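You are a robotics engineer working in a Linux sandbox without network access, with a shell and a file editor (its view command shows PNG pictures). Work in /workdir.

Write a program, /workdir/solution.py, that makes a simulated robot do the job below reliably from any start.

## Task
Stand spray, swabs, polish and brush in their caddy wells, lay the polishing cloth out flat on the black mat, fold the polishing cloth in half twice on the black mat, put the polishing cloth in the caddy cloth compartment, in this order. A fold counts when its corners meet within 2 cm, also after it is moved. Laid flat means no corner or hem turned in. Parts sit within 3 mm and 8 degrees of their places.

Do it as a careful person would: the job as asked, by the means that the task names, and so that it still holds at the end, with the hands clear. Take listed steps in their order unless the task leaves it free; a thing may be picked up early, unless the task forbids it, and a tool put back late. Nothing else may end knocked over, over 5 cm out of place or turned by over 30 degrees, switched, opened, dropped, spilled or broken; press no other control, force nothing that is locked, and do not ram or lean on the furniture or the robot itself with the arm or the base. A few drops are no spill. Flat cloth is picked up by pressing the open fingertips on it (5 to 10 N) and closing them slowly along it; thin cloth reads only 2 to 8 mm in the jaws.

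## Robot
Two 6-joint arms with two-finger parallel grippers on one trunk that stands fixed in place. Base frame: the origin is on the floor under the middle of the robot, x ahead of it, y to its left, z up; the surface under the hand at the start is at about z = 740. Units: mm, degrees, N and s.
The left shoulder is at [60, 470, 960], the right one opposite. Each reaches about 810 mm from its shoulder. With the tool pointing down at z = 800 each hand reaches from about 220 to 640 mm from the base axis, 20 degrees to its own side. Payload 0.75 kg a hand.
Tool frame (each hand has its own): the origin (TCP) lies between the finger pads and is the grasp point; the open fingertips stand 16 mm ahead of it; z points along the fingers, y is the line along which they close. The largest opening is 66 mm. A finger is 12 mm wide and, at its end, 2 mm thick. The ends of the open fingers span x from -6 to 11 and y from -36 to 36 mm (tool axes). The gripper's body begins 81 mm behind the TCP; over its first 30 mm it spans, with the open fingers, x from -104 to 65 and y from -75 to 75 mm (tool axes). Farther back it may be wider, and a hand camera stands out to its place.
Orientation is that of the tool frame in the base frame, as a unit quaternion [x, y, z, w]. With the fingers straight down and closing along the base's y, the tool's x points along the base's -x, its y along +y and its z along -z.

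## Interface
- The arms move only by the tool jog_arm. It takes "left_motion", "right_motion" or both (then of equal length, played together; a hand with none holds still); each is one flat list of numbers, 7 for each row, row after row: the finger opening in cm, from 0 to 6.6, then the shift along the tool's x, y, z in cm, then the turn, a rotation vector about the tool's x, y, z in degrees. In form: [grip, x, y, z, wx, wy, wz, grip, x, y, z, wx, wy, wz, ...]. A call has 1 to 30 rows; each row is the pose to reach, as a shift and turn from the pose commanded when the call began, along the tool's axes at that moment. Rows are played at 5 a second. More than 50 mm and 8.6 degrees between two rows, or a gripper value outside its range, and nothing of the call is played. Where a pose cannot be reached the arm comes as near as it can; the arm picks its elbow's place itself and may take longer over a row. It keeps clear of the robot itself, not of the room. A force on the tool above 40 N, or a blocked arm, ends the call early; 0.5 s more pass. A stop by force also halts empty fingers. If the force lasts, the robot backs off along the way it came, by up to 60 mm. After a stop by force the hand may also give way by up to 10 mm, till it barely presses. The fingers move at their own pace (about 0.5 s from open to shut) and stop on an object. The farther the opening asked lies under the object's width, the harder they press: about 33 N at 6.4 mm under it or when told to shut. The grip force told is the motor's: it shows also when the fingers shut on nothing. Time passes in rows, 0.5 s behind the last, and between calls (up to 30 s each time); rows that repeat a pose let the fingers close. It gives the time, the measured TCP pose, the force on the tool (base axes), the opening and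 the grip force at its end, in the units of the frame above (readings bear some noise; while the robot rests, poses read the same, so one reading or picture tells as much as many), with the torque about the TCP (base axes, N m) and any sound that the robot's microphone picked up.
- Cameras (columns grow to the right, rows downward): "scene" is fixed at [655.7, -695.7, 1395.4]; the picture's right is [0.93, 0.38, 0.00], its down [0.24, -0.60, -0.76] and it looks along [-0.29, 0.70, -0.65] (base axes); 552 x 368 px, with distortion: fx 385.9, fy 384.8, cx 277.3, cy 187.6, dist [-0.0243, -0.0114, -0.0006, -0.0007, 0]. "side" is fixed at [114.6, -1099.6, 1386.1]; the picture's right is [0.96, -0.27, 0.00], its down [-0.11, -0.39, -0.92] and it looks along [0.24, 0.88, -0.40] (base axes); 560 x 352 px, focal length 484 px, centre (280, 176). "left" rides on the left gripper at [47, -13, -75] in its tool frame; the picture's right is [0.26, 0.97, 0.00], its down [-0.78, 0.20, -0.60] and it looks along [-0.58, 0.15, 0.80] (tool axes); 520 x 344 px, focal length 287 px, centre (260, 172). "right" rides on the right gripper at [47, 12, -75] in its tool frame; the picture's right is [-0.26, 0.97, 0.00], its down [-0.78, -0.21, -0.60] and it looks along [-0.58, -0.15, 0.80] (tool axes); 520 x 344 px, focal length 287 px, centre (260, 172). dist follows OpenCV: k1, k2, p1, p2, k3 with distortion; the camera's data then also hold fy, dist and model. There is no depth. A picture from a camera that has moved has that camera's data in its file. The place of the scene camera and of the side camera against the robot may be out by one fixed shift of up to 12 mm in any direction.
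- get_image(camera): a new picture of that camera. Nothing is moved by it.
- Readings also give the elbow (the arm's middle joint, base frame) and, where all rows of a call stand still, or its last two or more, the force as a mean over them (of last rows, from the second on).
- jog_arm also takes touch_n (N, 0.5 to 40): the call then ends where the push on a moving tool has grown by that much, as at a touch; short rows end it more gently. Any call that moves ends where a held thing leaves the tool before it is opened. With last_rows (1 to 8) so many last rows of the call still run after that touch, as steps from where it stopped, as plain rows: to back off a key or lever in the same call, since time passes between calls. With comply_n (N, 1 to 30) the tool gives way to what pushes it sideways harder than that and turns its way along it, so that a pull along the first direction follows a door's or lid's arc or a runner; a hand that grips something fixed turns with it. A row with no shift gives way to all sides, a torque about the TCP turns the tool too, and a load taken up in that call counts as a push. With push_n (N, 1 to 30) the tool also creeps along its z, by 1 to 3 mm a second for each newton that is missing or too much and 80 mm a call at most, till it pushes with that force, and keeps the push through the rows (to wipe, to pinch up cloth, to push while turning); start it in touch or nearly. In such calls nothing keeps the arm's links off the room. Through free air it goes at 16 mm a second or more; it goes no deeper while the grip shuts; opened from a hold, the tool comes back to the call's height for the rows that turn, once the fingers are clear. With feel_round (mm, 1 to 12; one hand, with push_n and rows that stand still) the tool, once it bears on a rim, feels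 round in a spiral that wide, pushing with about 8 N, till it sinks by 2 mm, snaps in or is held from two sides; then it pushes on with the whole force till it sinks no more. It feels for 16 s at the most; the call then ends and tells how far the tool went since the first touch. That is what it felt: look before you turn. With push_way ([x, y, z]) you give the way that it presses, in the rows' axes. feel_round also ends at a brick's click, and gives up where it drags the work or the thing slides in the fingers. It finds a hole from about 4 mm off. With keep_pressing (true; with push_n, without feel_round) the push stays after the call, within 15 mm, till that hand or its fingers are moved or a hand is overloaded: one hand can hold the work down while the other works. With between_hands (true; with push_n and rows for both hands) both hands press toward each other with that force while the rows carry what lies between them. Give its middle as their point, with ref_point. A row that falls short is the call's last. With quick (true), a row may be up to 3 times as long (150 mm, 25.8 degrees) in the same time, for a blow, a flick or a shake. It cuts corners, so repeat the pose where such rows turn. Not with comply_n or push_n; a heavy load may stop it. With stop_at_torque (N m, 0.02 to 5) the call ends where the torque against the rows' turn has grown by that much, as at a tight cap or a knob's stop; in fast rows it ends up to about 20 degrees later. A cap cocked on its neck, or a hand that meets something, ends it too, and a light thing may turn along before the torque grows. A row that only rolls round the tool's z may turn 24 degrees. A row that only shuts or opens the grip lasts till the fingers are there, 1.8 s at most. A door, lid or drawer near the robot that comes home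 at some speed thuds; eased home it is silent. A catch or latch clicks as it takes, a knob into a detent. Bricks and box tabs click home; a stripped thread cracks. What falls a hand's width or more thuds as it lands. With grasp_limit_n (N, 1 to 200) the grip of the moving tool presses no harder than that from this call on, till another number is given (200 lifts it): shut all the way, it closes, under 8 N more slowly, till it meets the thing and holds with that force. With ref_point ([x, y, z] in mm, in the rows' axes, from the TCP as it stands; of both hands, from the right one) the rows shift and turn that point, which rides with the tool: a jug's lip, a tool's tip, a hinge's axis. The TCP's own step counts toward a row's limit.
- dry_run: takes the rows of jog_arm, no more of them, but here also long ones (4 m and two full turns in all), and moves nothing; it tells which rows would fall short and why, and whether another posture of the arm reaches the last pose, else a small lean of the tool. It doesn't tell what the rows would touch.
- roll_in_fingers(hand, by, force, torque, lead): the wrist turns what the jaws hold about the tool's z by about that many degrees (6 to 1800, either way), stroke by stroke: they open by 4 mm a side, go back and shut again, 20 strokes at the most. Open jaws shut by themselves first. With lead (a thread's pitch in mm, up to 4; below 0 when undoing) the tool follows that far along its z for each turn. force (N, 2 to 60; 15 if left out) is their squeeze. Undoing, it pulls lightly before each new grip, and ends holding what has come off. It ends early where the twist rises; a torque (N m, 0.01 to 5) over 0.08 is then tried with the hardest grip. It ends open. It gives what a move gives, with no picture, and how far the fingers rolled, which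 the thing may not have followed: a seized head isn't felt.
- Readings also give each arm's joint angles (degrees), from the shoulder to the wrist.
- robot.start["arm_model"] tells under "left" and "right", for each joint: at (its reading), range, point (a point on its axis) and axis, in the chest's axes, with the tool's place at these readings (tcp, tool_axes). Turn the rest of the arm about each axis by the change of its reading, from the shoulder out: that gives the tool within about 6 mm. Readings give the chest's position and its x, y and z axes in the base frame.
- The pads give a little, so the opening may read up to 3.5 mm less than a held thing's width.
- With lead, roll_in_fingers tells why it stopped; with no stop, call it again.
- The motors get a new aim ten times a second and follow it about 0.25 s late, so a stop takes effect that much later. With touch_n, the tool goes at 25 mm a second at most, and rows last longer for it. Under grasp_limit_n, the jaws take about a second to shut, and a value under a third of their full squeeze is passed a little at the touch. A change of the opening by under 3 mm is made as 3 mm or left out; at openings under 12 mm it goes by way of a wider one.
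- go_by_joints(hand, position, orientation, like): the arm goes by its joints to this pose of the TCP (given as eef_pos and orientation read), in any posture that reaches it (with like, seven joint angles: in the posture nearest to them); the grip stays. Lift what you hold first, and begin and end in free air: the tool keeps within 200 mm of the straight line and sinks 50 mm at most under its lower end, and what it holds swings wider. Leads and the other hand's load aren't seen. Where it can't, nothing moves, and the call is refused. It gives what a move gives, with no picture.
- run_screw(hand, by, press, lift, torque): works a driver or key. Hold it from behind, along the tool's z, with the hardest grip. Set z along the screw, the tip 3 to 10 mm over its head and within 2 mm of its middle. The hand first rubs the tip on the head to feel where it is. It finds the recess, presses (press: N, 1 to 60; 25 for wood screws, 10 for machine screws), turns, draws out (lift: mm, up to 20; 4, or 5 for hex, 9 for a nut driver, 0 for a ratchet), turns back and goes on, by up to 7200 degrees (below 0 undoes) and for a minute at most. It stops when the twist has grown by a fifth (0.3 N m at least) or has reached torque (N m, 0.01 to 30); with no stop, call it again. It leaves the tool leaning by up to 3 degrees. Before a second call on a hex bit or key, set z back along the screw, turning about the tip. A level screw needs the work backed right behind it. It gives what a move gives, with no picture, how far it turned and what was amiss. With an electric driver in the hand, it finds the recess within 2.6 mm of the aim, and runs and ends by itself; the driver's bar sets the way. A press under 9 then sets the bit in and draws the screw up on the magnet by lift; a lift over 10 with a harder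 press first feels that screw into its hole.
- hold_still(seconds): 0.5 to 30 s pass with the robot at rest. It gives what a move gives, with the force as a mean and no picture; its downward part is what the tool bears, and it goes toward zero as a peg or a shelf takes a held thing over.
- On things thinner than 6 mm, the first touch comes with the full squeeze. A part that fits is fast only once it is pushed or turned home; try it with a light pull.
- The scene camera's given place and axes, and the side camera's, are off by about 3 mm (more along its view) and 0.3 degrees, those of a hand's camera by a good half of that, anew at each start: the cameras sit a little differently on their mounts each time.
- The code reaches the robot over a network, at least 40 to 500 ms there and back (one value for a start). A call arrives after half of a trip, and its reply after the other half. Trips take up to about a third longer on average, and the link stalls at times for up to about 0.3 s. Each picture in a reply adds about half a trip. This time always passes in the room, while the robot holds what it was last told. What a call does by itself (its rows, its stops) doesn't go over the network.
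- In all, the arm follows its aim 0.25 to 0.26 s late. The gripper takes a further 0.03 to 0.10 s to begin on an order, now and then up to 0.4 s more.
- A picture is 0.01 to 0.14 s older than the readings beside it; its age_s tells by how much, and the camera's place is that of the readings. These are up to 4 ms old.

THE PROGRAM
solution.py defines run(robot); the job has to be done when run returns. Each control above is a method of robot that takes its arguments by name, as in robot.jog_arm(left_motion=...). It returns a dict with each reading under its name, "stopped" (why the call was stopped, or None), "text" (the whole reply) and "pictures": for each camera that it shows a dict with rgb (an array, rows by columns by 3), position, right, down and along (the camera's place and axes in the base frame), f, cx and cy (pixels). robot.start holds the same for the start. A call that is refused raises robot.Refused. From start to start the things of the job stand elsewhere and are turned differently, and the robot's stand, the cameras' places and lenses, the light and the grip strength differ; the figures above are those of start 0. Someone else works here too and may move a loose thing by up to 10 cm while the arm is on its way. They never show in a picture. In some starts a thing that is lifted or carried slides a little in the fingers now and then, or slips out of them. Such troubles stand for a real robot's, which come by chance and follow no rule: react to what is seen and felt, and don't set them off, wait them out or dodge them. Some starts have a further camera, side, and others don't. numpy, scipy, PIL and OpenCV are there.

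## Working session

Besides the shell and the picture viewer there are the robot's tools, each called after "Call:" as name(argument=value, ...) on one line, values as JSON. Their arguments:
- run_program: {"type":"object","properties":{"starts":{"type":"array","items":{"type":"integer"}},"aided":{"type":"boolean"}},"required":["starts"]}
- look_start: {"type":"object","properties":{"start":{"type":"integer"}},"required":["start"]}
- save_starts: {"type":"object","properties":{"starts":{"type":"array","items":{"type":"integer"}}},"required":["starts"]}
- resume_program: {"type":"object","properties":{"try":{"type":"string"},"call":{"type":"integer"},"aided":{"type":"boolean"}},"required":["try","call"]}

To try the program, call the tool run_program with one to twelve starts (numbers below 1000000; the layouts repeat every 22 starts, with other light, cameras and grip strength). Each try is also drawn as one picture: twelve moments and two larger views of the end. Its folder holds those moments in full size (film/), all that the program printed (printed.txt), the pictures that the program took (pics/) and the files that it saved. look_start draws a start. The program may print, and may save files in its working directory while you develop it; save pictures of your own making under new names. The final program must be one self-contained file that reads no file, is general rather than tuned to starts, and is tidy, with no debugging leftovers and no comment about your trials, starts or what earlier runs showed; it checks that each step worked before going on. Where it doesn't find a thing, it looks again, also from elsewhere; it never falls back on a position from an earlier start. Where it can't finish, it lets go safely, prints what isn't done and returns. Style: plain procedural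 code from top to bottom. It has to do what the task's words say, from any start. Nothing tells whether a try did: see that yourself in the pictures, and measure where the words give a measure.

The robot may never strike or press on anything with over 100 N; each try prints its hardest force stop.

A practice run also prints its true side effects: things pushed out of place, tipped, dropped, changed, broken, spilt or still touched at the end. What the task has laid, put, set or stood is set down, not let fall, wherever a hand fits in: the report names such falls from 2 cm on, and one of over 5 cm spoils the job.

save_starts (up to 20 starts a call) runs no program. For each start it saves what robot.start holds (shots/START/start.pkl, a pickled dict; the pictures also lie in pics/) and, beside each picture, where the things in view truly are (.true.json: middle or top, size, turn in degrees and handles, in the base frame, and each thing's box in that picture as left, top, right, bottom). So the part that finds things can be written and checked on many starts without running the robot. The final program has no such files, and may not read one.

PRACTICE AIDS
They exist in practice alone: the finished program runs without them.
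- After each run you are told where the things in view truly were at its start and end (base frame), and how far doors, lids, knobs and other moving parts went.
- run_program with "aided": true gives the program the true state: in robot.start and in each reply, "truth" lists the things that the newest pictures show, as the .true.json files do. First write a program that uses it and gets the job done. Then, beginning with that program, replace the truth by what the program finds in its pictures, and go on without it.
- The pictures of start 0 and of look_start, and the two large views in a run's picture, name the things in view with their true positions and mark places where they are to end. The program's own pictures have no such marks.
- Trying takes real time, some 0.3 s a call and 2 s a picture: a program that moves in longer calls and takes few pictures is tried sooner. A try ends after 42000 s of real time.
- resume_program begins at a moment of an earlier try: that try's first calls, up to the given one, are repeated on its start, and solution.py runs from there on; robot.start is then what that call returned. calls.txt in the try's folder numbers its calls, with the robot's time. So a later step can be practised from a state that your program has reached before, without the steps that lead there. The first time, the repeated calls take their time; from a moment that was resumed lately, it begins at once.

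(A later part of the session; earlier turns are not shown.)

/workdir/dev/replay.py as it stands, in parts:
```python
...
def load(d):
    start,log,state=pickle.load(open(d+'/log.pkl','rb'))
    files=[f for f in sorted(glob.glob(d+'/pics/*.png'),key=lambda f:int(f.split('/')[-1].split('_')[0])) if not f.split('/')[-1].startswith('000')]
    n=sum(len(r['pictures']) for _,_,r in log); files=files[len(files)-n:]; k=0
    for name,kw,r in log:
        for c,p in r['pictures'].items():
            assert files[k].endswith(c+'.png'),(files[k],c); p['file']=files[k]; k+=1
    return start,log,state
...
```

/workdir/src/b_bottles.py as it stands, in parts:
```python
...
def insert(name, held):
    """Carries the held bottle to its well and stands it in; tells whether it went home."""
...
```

```bash
cd /workdir && python - <<'E'
import sys,glob,pickle,numpy as np; sys.path.insert(0,'dev')
np.set_printoptions(precision=0,suppress=True,linewidth=200)
G={}; exec(''.join(open(f'src/{n}.py').read() for n in ('a_core','c_see','c_hands')),G)
for d in sorted(glob.glob('runs/0*')):
    try: _,log,_=pickle.load(open(d+'/log.pkl','rb'))
    except Exception: continue
    best=None
    for k,(n,kw,r) in enumerate(log):
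        if n!='jog_arm': continue
        P=[(np.array(r[h+'_eef_pos']),G['Rotation'].from_quat(r[h+'_orientation']).as_matrix()) for h in G['HANDS']]; g=G['hand_gap'](*P); bad='other arm' in r['text']
        key=(not bad,g)
        if g<60 and (best is None or key<best[0]): best=(key,k,P)
    if best and (not best[0][0] or best[0][1]<22):
        (ok,g),k,((p,a),(q,b))=best
        print(d[5:],k,'ok ' if ok else 'BAD',int(g),'R tcp in L',a.T@(q-p),'Rz',100*a.T@b[:,2],'Rx',100*a.T@b[:,0],'Rwrist',a.T@(q-200*b[:,2]-p))
E
```

```text
012_start31 127 ok  15 R tcp in L [-120. -144.   -9.] Rz [ -4.   3. 100.] Rx [  -5. -100.    3.] Rwrist [-112. -150. -209.]
013_start11 266 ok  4 R tcp in L [  -5. -155.   -8.] Rz [  5.  -3. 100.] Rx [ 99. -11.  -5.] Rwrist [ -15. -148. -207.]
013_start16 264 ok  16 R tcp in L [ 13. 166.   1.] Rz [ -1.   3. 100.] Rx [-100.    3.   -1.] Rwrist [  14.  160. -199.]
013_start19 241 ok  0 R tcp in L [ 27. 142.   1.] Rz [  2.  -1. 100.] Rx [-87.  49.   2.] Rwrist [  23.  143. -199.]
015_start2 250 ok  21 R tcp in L [-235.   58.   -3.] Rz [ -3.   2. 100.] Rx [-92.  39.  -3.] Rwrist [-229.   55. -203.]
015_start9 254 ok  17 R tcp in L [-233.   32.    1.] Rz [  2.   5. 100.] Rx [-97.  26.   0.] Rwrist [-236.   22. -199.]
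019_start0 448 ok  7 R tcp in L [-124.   -3.   32.] Rz [33. -2. 94.] Rx [ 95.   0. -33.] Rwrist [-189.    1. -157.]
019_start11 415 BAD 0 R tcp in L [-110.  -10.   46.] Rz [27.  8. 96.] Rx [ 96.  -9. -26.] Rwrist [-164.  -27. -146.]
019_start12 369 ok  -2 R tcp in L [-117.  -10.   26.] Rz [27. -2. 96.] Rx [ 96.  10. -27.] Rwrist [-172.   -7. -166.]
019_start17 357 ok  -2 R tcp in L [-114.    7.   26.] Rz [31. -4. 95.] Rx [ 95. -10. -31.] Rwrist [-176.   15. -164.]
019_start19 298 ok  8 R tcp in L [-105.  -25.   55.] Rz [56.  3. 83.] Rx [-79.  34.  52.] Rwrist [-217.  -31. -111.]
019_start2 375 BAD -10 R tcp in L [-117.    2.   18.] Rz [25. -3. 97.] Rx [ 96.  -8. -25.] Rwrist [-167.    7. -175.]
019_start20 305 BAD 2 R tcp in L [153. -53. -15.] Rz [32. -0. 95.] Rx [-50. -85.  17.] Rwrist [  89.  -53. -204.]
019_start3 388 ok  3 R tcp in L [-126.  -16.   31.] Rz [21.  2. 98.] Rx [ 98.  -3. -21.] Rwrist [-167.  -20. -164.]
019_start9 403 BAD -8 R tcp in L [-117.    1.   20.] Rz [23.  3. 97.] Rx [ 97.  -5. -23.] Rwrist [-163.   -5. -174.]
020_start1 536 ok  8 R tcp in L [-118.   -1.   30.] Rz [45.  1. 89.] Rx [ 89.  -4. -45.] Rwrist [-208.   -3. -149.]
020_start12 468 ok  -9 R tcp in L [-97.   3.  20.] Rz [47.  5. 88.] Rx [ 87.   8. -48.] Rwrist [-192.   -7. -155.]
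020_start17 444 ok  -8 R tcp in L [-118.    6.    4.] Rz [44. -4. 89.] Rx [ 89. -10. -45.] Rwrist [-207.   14. -175.]
020_start3 363 ok  -7 R tcp in L [-128.  -13.    4.] Rz [34. -1. 94.] Rx [ 94.  -2. -34.] Rwrist [-197.  -10. -184.]
020_start5 425 ok  2 R tcp in L [-197.  -82.  -26.] Rz [-22.  19.  96.] Rx [-66. -75.   0.] Rwrist [-154. -120. -217.]
020_start9 480 ok  9 R tcp in L [-169. -104.    8.] Rz [-41.  -9.  91.] Rx [-88. -23. -42.] Rwrist [ -88.  -86. -174.]
022_start17 13 ok  -2 R tcp in L [-129.    5.   -3.] Rz [43. -4. 90.] Rx [ 90.  -9. -43.] Rwrist [-216.   14. -183.]
023_start17 13 ok  -2 R tcp in L [-127.    8.   -1.] Rz [44. -4. 90.] Rx [ 89. -10. -44.] Rwrist [-215.   16. -181.]
024_start17 29 ok  5 R tcp in L [-95.  -6.  77.] Rz [33. -6. 94.] Rx [ 94. -10. -34.] Rwrist [-162.    7. -112.]
025_start17 24 ok  4 R tcp in L [-94.  -6.  76.] Rz [34. -6. 94.] Rx [ 94.  -9. -34.] Rwrist [-161.    6. -112.]
026_start17 31 ok  4 R tcp in L [-89. -14.  91.] Rz [34. -7. 94.] Rx [ 93. -10. -35.] Rwrist [-158.   -0.  -97.]
027_start1 394 ok  19 R tcp in L [-89.  -1.  98.] Rz [41. -1. 91.] Rx [ 91.  -5. -41.] Rwrist [-171.    1.  -84.]
027_start11 229 BAD 13 R tcp in L [-101.   -4.   83.] Rz [33. -9. 94.] Rx [ 94. -10. -34.] Rwrist [-167.   14. -105.]
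027_start14 147 ok  9 R tcp in L [-171.   53.   29.] Rz [10. 10. 99.] Rx [-96. -24.  12.] Rwrist [-191.   34. -169.]
027_start3 240 ok  9 R tcp in L [-111.  -26.  104.] Rz [25. -7. 97.] Rx [ 97.  -1. -25.] Rwrist [-161.  -12.  -89.]
027_start7 327 ok  19 R tcp in L [-99. -28.  99.] Rz [35. -2. 94.] Rx [ 93.  10. -34.] Rwrist [-168.  -23.  -89.]
028_start17 29 ok  2 R tcp in L [-99.  -7.  60.] Rz [34. -9. 94.] Rx [ 93.  -9. -35.] Rwrist [-168.   11. -127.]
```

Call:
run_program(starts=[0,2,4,8,12,15,16,5,14,19,20,21], aided=true)

```text
start 0: the program ran to its end; ended at 848 s after 536 calls; force stops 0; side effects: none; picture: runs/029_start0/film.png
truly, at the start (base frame, mm): spray bottle middle [293.0, 143.0, 791.0], turned 93.0 degrees; swab tube middle [340.0, 249.0, 781.0], turned -36.0 degrees; polish bottle middle [308.0, 427.0, 777.0], turned 44.0 degrees; lens brush middle [363.0, 410.0, 780.0], turned -122.0 degrees; polishing cloth middle [544.0, -66.0, 756.0], its own corners [[564.0, 45.0, 741.0], [556.0, -48.0, 741.0], [621.0, -171.0, 745.0], [433.0, -35.0, 741.0]], 31% lying open; black mat top [479.0, -76.0, 740.0], turned -93.0 degrees; caddy cloth compartment top [495.0, 229.0, 744.0], turned -93.0 degrees; disc care caddy middle [497.0, 269.0, 753.0], turned -93.0 degrees
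truly, at the end (base frame, mm): spray bottle middle [573.0, 365.0, 795.0], turned 143.0 degrees; swab tube middle [340.0, 249.0, 781.0], turned -36.0 degrees; polish bottle middle [308.0, 427.0, 777.0], turned 44.0 degrees; lens brush middle [363.0, 410.0, 780.0], turned -122.0 degrees; polishing cloth middle [521.0, 225.0, 749.0], its own corners [[470.0, 139.0, 745.0], [460.0, 149.0, 753.0], [452.0, 152.0, 746.0], [457.0, 148.0, 745.0]], 26% lying open; black mat top [479.0, -76.0, 740.0], turned -93.0 degrees; caddy cloth compartment top [492.0, 231.0, 744.0], turned -93.0 degrees; disc care caddy middle [494.0, 270.0, 753.0], turned -93.0 degrees

start 2: the program ran to its end; ended at 734 s after 492 calls; force stops 0; side effects: none; picture: runs/029_start2/film.png
truly, at the start (base frame, mm): spray bottle middle [320.0, 141.0, 791.0], turned 13.0 degrees; swab tube middle [345.0, 429.0, 781.0], turned -164.0 degrees; polish bottle middle [362.0, 231.0, 777.0], turned -114.0 degrees; lens brush middle [348.0, 370.0, 780.0], turned -121.0 degrees; polishing cloth middle [557.0, -151.0, 754.0], its own corners [[552.0, -34.0, 741.0], [571.0, -123.0, 742.0], [655.0, -274.0, 741.0], [438.0, -162.0, 741.0]], 34% lying open; black mat top [496.0, -123.0, 740.0], turned -96.0 degrees; caddy cloth compartment top [527.0, 181.0, 744.0], turned -96.0 degrees; disc care caddy middle [531.0, 220.0, 753.0], turned -96.0 degrees
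truly, at the end (base frame, mm): spray bottle middle [320.0, 141.0, 791.0], turned 13.0 degrees; swab tube middle [345.0, 429.0, 781.0], turned -164.0 degrees; polish bottle middle [362.0, 231.0, 777.0], turned -114.0 degrees; lens brush middle [348.0, 370.0, 780.0], turned -121.0 degrees; polishing cloth middle [421.0, -97.0, 744.0], its own corners [[564.0, -28.0, 742.0], [565.0, -22.0, 741.0], [380.0, -250.0, 741.0], [391.0, -257.0, 748.0]], 50% lying open; black mat top [496.0, -123.0, 740.0], turned -96.0 degrees; caddy cloth compartment top [525.0, 183.0, 744.0], turned -96.0 degrees; disc care caddy middle [529.0, 223.0, 753.0], turned -96.0 degrees
)
<run_path>.Unfinished: the cloth is not folded and stowed

start 4: the program ran to its end; ended at 558 s after 370 calls; force stops 0; side effects: none; picture: runs/029_start4/film.png
truly, at the start (base frame, mm): spray bottle middle [294.0, 294.0, 791.0], turned 152.0 degrees; swab tube middle [308.0, 6.0, 781.0], turned 15.0 degrees; polish bottle middle [260.0, 459.0, 777.0], turned 154.0 degrees; lens brush middle [265.0, 347.0, 780.0], turned -115.0 degrees; polishing cloth middle [503.0, -26.0, 754.0], its own corners [[482.0, 83.0, 741.0], [496.0, -14.0, 742.0], [603.0, -148.0, 741.0], [393.0, -39.0, 743.0]], 34% lying open; black mat top [486.0, -12.0, 740.0], turned -83.0 degrees; caddy cloth compartment top [449.0, 292.0, 744.0], turned -83.0 degrees; disc care caddy middle [444.0, 331.0, 753.0], turned -83.0 degrees
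truly, at the end (base frame, mm): spray bottle middle [294.0, 294.0, 791.0], turned 152.0 degrees; swab tube middle [456.0, 432.0, 785.0], turned 86.0 degrees; polish bottle middle [260.0, 459.0, 777.0], turned 154.0 degrees; lens brush middle [265.0, 347.0, 780.0], turned -115.0 degrees; polishing cloth middle [466.0, 289.0, 749.0], its own corners [[434.0, 194.0, 746.0], [410.0, 210.0, 753.0], [401.0, 209.0, 747.0], [415.0, 203.0, 746.0]], 28% lying open; black mat top [486.0, -12.0, 740.0], turned -83.0 degrees; caddy cloth compartment top [449.0, 292.0, 744.0], turned -83.0 degrees; disc care caddy middle [444.0, 331.0, 753.0], turned -83.0 degrees

start 8: the program ran to its end; ended at 784 s after 544 calls; force stops 0; side effects: none; picture: runs/029_start8/film.png
truly, at the start (base frame, mm): spray bottle middle [331.0, 79.0, 791.0], turned 134.0 degrees; swab tube middle [369.0, 365.0, 781.0], turned -70.0 degrees; polish bottle middle [374.0, 301.0, 777.0], turned 165.0 degrees; lens brush middle [312.0, 407.0, 780.0], turned -84.0 degrees; polishing cloth middle [509.0, -42.0, 755.0], its own corners [[483.0, 60.0, 743.0], [514.0, -13.0, 741.0], [611.0, -158.0, 741.0], [397.0, -59.0, 743.0]], 33% lying open; black mat top [491.0, -1.0, 740.0], turned -93.0 degrees; caddy cloth compartment top [509.0, 304.0, 744.0], turned -93.0 degrees; disc care caddy middle [512.0, 344.0, 753.0], turned -93.0 degrees
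truly, at the end (base frame, mm): spray bottle middle [591.0, 438.0, 795.0], turned -173.0 degrees; swab tube middle [369.0, 365.0, 781.0], turned -70.0 degrees; polish bottle middle [374.0, 301.0, 777.0], turned 165.0 degrees; lens brush middle [312.0, 407.0, 780.0], turned -84.0 degrees; polishing cloth middle [416.0, -24.0, 743.0], its own corners [[560.0, 120.0, 747.0], [542.0, -169.0, 752.0], [347.0, -165.0, 741.0], [309.0, 102.0, 741.0]], 85% lying open; black mat top [491.0, -1.0, 740.0], turned -93.0 degrees; caddy cloth compartment top [509.0, 304.0, 744.0], turned -93.0 degrees; disc care caddy middle [512.0, 344.0, 753.0], turned -93.0 degrees
)
<run_path>.Unfinished: the cloth is not folded and stowed

start 12: the program ran to its end; ended at 1118 s after 640 calls; force stops 0; side effects: none; picture: runs/029_start12/film.png
truly, at the start (base frame, mm): spray bottle middle [338.0, 296.0, 791.0], turned -32.0 degrees; swab tube middle [366.0, -94.0, 781.0], turned -118.0 degrees; polish bottle middle [346.0, 166.0, 777.0], turned 159.0 degrees; lens brush middle [361.0, 237.0, 780.0], turned -106.0 degrees; polishing cloth middle [467.0, -124.0, 755.0], its own corners [[441.0, -15.0, 741.0], [472.0, -101.0, 741.0], [580.0, -206.0, 741.0], [351.0, -170.0, 741.0]], 32% lying open; black mat top [471.0, -124.0, 740.0], turned -97.0 degrees; caddy cloth compartment top [508.0, 179.0, 744.0], turned -97.0 degrees; disc care caddy middle [513.0, 219.0, 753.0], turned -97.0 degrees
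truly, at the end (base frame, mm): spray bottle middle [338.0, 296.0, 791.0], turned -32.0 degrees; swab tube middle [548.0, 317.0, 785.0], turned -64.0 degrees; polish bottle middle [346.0, 166.0, 777.0], turned 159.0 degrees; lens brush middle [361.0, 237.0, 780.0], turned -106.0 degrees; polishing cloth middle [469.0, -92.0, 744.0], its own corners [[569.0, -237.0, 760.0], [545.0, 36.0, 751.0], [379.0, 50.0, 741.0], [354.0, -213.0, 752.0]], 83% lying open; black mat top [471.0, -124.0, 740.0], turned -97.0 degrees; caddy cloth compartment top [506.0, 181.0, 744.0], turned -98.0 degrees; disc care caddy middle [511.0, 220.0, 753.0], turned -98.0 degrees
)
<run_path>.Unfinished: the cloth is not folded and stowed

start 15: the program ran to its end; ended at 791 s after 565 calls; force stops 5, the hardest at 41 N; side effects: none; picture: runs/029_start15/film.png
truly, at the start (base frame, mm): spray bottle middle [325.0, 218.0, 791.0], turned 66.0 degrees; swab tube middle [335.0, 2.0, 781.0], turned 157.0 degrees; polish bottle middle [280.0, 367.0, 777.0], turned -107.0 degrees; lens brush middle [316.0, 268.0, 780.0], turned -74.0 degrees; polishing cloth middle [505.0, -55.0, 755.0], its own corners [[452.0, 45.0, 741.0], [514.0, -38.0, 741.0], [636.0, -148.0, 741.0], [403.0, -117.0, 741.0]], 33% lying open; black mat top [483.0, -83.0, 740.0], turned -90.0 degrees; caddy cloth compartment top [485.0, 222.0, 744.0], turned -90.0 degrees; disc care caddy middle [485.0, 262.0, 753.0], turned -90.0 degrees
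truly, at the end (base frame, mm): spray bottle middle [325.0, 218.0, 791.0], turned 66.0 degrees; swab tube middle [510.0, 363.0, 785.0], turned -146.0 degrees; polish bottle middle [280.0, 367.0, 777.0], turned -107.0 degrees; lens brush middle [316.0, 268.0, 780.0], turned -74.0 degrees; polishing cloth middle [493.0, -52.0, 742.0], its own corners [[351.0, 99.0, 744.0], [351.0, -188.0, 741.0], [637.0, -195.0, 749.0], [643.0, 86.0, 744.0]], 96% lying open; black mat top [483.0, -83.0, 740.0], turned -90.0 degrees; caddy cloth compartment top [481.0, 224.0, 744.0], turned -92.0 degrees; disc care caddy middle [482.0, 264.0, 753.0], turned -92.0 degrees
)
<run_path>.Unfinished: the cloth is not folded and stowed

start 16: the program ran to its end; ended at 989 s after 629 calls; force stops 0; side effects: none; picture: runs/029_start16/film.png
truly, at the start (base frame, mm): spray bottle middle [330.0, 233.0, 791.0], turned 69.0 degrees; swab tube middle [329.0, 68.0, 781.0], turned -58.0 degrees; polish bottle middle [317.0, 324.0, 777.0], turned 139.0 degrees; lens brush middle [268.0, 302.0, 780.0], turned -93.0 degrees; polishing cloth middle [500.0, -26.0, 756.0], its own corners [[456.0, 73.0, 741.0], [500.0, -6.0, 741.0], [612.0, -134.0, 741.0], [393.0, -34.0, 741.0]], 33% lying open; black mat top [504.0, -48.0, 740.0], turned -87.0 degrees; caddy cloth compartment top [487.0, 257.0, 744.0], turned -87.0 degrees; disc care caddy middle [485.0, 297.0, 753.0], turned -87.0 degrees
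truly, at the end (base frame, mm): spray bottle middle [330.0, 233.0, 791.0], turned 69.0 degrees; swab tube middle [504.0, 397.0, 785.0], turned -8.0 degrees; polish bottle middle [317.0, 324.0, 777.0], turned 139.0 degrees; lens brush middle [268.0, 302.0, 780.0], turned -93.0 degrees; polishing cloth middle [513.0, -44.0, 743.0], its own corners [[387.0, -199.0, 761.0], [674.0, -162.0, 742.0], [645.0, 115.0, 745.0], [402.0, 53.0, 741.0]], 91% lying open; black mat top [504.0, -48.0, 740.0], turned -87.0 degrees; caddy cloth compartment top [487.0, 257.0, 744.0], turned -87.0 degrees; disc care caddy middle [485.0, 297.0, 753.0], turned -87.0 degrees
)
<run_path>.Unfinished: the cloth is not folded and stowed

start 5: the program ran to its end; ended at 679 s after 522 calls; force stops 0; side effects: none; picture: runs/029_start5/film.png
truly, at the start (base frame, mm): spray bottle middle [334.0, 16.0, 791.0], turned 15.0 degrees; swab tube middle [288.0, 275.0, 781.0], turned -70.0 degrees; polish bottle middle [366.0, 105.0, 777.0], turned 125.0 degrees; lens brush middle [316.0, 476.0, 780.0], turned -75.0 degrees; polishing cloth middle [453.0, -148.0, 754.0], its own corners [[407.0, -35.0, 741.0], [458.0, -112.0, 741.0], [595.0, -231.0, 741.0], [347.0, -209.0, 741.0]], 36% lying open; black mat top [413.0, -41.0, 740.0], turned -92.0 degrees; caddy cloth compartment top [422.0, 264.0, 744.0], turned -92.0 degrees; disc care caddy middle [424.0, 304.0, 753.0], turned -92.0 degrees
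truly, at the end (base frame, mm): spray bottle middle [501.0, 401.0, 795.0], turned 76.0 degrees; swab tube middle [288.0, 275.0, 781.0], turned -70.0 degrees; polish bottle middle [402.0, 404.0, 781.0], turned 173.0 degrees; lens brush middle [316.0, 476.0, 780.0], turned -75.0 degrees; polishing cloth middle [443.0, 269.0, 749.0], its own corners [[386.0, 185.0, 745.0], [386.0, 192.0, 760.0], [375.0, 196.0, 750.0], [377.0, 192.0, 745.0]], 26% lying open; black mat top [413.0, -41.0, 740.0], turned -92.0 degrees; caddy cloth compartment top [422.0, 264.0, 744.0], turned -92.0 degrees; disc care caddy middle [424.0, 304.0, 753.0], turned -92.0 degrees

start 14: the program ran to its end; ended at 839 s after 549 calls; force stops 0; side effects: none; picture: runs/029_start14/film.png
truly, at the start (base frame, mm): spray bottle middle [458.0, 37.0, 791.0], turned -168.0 degrees; swab tube middle [355.0, 422.0, 781.0], turned -36.0 degrees; polish bottle middle [343.0, 216.0, 777.0], turned -129.0 degrees; lens brush middle [317.0, 331.0, 780.0], turned -63.0 degrees; polishing cloth middle [592.0, -88.0, 756.0], its own corners [[531.0, 4.0, 741.0], [587.0, -75.0, 741.0], [705.0, -201.0, 741.0], [523.0, -101.0, 741.0]], 32% lying open; black mat top [483.0, -109.0, 740.0], turned -93.0 degrees; caddy cloth compartment top [501.0, 196.0, 744.0], turned -93.0 degrees; disc care caddy middle [503.0, 235.0, 753.0], turned -93.0 degrees
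truly, at the end (base frame, mm): spray bottle middle [582.0, 332.0, 795.0], turned -125.0 degrees; swab tube middle [355.0, 422.0, 781.0], turned -36.0 degrees; polish bottle middle [343.0, 216.0, 777.0], turned -129.0 degrees; lens brush middle [317.0, 331.0, 780.0], turned -63.0 degrees; polishing cloth middle [485.0, -89.0, 746.0], its own corners [[326.0, 32.0, 742.0], [420.0, -247.0, 742.0], [546.0, -238.0, 745.0], [539.0, 19.0, 748.0]], 66% lying open; black mat top [483.0, -109.0, 740.0], turned -93.0 degrees; caddy cloth compartment top [498.0, 198.0, 744.0], turned -94.0 degrees; disc care caddy middle [501.0, 238.0, 753.0], turned -94.0 degrees
)
<run_path>.Unfinished: the cloth is not folded and stowed

start 19: the program ran to its end; ended at 748 s after 533 calls; force stops 0; side effects: care base is still touched; picture: runs/029_start19/film.png
truly, at the start (base frame, mm): spray bottle middle [314.0, 316.0, 791.0], turned 150.0 degrees; swab tube middle [447.0, 64.0, 781.0], turned 145.0 degrees; polish bottle middle [337.0, 265.0, 777.0], turned 172.0 degrees; lens brush middle [419.0, 439.0, 780.0], turned -75.0 degrees; polishing cloth middle [475.0, -132.0, 755.0], its own corners [[468.0, -16.0, 741.0], [494.0, -99.0, 741.0], [571.0, -256.0, 741.0], [387.0, -138.0, 741.0]], 35% lying open; black mat top [463.0, -87.0, 740.0], turned -95.0 degrees; caddy cloth compartment top [491.0, 217.0, 744.0], turned -95.0 degrees; disc care caddy middle [494.0, 257.0, 753.0], turned -95.0 degrees
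truly, at the end (base frame, mm): spray bottle middle [314.0, 316.0, 791.0], turned 150.0 degrees; swab tube middle [526.0, 362.0, 785.0], turned -175.0 degrees; polish bottle middle [337.0, 265.0, 777.0], turned 172.0 degrees; lens brush middle [419.0, 439.0, 780.0], turned -75.0 degrees; polishing cloth middle [414.0, -56.0, 741.0], its own corners [[256.0, 81.0, 741.0], [276.0, -216.0, 741.0], [571.0, -192.0, 744.0], [546.0, 100.0, 749.0]], 100% lying open; black mat top [463.0, -87.0, 740.0], turned -95.0 degrees; caddy cloth compartment top [488.0, 226.0, 744.0], turned -96.0 degrees; disc care caddy middle [492.0, 265.0, 753.0], turned -96.0 degrees
)
<run_path>.Unfinished: the cloth is not folded and stowed

start 20: the program ran to its end; ended at 732 s after 532 calls; force stops 0; side effects: none; picture: runs/029_start20/film.png
truly, at the start (base frame, mm): spray bottle middle [323.0, 125.0, 791.0], turned -116.0 degrees; swab tube middle [433.0, 429.0, 781.0], turned 98.0 degrees; polish bottle middle [324.0, 452.0, 777.0], turned -38.0 degrees; lens brush middle [312.0, 247.0, 780.0], turned -62.0 degrees; polishing cloth middle [507.0, -162.0, 754.0], its own corners [[504.0, -54.0, 741.0], [521.0, -135.0, 741.0], [581.0, -305.0, 741.0], [434.0, -156.0, 741.0]], 34% lying open; black mat top [488.0, -94.0, 740.0], turned -92.0 degrees; caddy cloth compartment top [501.0, 211.0, 744.0], turned -92.0 degrees; disc care caddy middle [502.0, 250.0, 753.0], turned -92.0 degrees
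truly, at the end (base frame, mm): spray bottle middle [581.0, 347.0, 795.0], turned -64.0 degrees; swab tube middle [433.0, 429.0, 781.0], turned 98.0 degrees; polish bottle middle [324.0, 452.0, 777.0], turned -38.0 degrees; lens brush middle [312.0, 247.0, 780.0], turned -62.0 degrees; polishing cloth middle [510.0, -65.0, 743.0], its own corners [[605.0, 75.0, 752.0], [631.0, -206.0, 755.0], [374.0, -213.0, 749.0], [395.0, 61.0, 741.0]], 89% lying open; black mat top [488.0, -94.0, 740.0], turned -92.0 degrees; caddy cloth compartment top [501.0, 211.0, 744.0], turned -92.0 degrees; disc care caddy middle [502.0, 250.0, 753.0], turned -92.0 degrees
)
<run_path>.Unfinished: the cloth is not folded and stowed

start 21: the program ran to its end; ended at 682 s after 509 calls; force stops 0; side effects: none; picture: runs/029_start21/film.png
truly, at the start (base frame, mm): spray bottle middle [374.0, 444.0, 791.0], turned -152.0 degrees; swab tube middle [468.0, -14.0, 781.0], turned -19.0 degrees; polish bottle middle [309.0, 259.0, 777.0], turned -126.0 degrees; lens brush middle [369.0, 301.0, 780.0], turned -106.0 degrees; polishing cloth middle [503.0, -136.0, 754.0], its own corners [[493.0, -38.0, 741.0], [475.0, -125.0, 741.0], [555.0, -286.0, 741.0], [419.0, -130.0, 741.0]], 32% lying open; black mat top [486.0, -85.0, 740.0], turned -94.0 degrees; caddy cloth compartment top [508.0, 220.0, 744.0], turned -94.0 degrees; disc care caddy middle [511.0, 259.0, 753.0], turned -94.0 degrees
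truly, at the end (base frame, mm): spray bottle middle [374.0, 444.0, 791.0], turned -152.0 degrees; swab tube middle [543.0, 357.0, 785.0], turned 27.0 degrees; polish bottle middle [309.0, 259.0, 777.0], turned -126.0 degrees; lens brush middle [369.0, 301.0, 780.0], turned -106.0 degrees; polishing cloth middle [533.0, 218.0, 750.0], its own corners [[483.0, 129.0, 749.0], [466.0, 146.0, 749.0], [470.0, 148.0, 748.0], [450.0, 159.0, 748.0]], 27% lying open; black mat top [486.0, -85.0, 740.0], turned -94.0 degrees; caddy cloth compartment top [508.0, 220.0, 744.0], turned -94.0 degrees; disc care caddy middle [511.0, 259.0, 753.0], turned -94.0 degrees
```

```bash
cd /workdir && wc -l src/*.py && X='hold half ironed lay' python dev/sum.py runs/029_start* | cut -c1-170 | head -230
```

```text
  590 src/a_core.py
  368 src/b_bottles.py
  207 src/c_hands.py
  137 src/c_see.py
  347 src/d_cloth.py
 1649 totalTraceback (most recent call last):
  File "/workdir/dev/sum.py", line 15, in <module>
    elif w.startswith('corners'): out+=' '+w[w.index('pairs')+6:].replace("'",'').replace(', ',',')[:42]+';'
                                             ~~~~~~~^^^^^^^^^
ValueError: substring not found
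```

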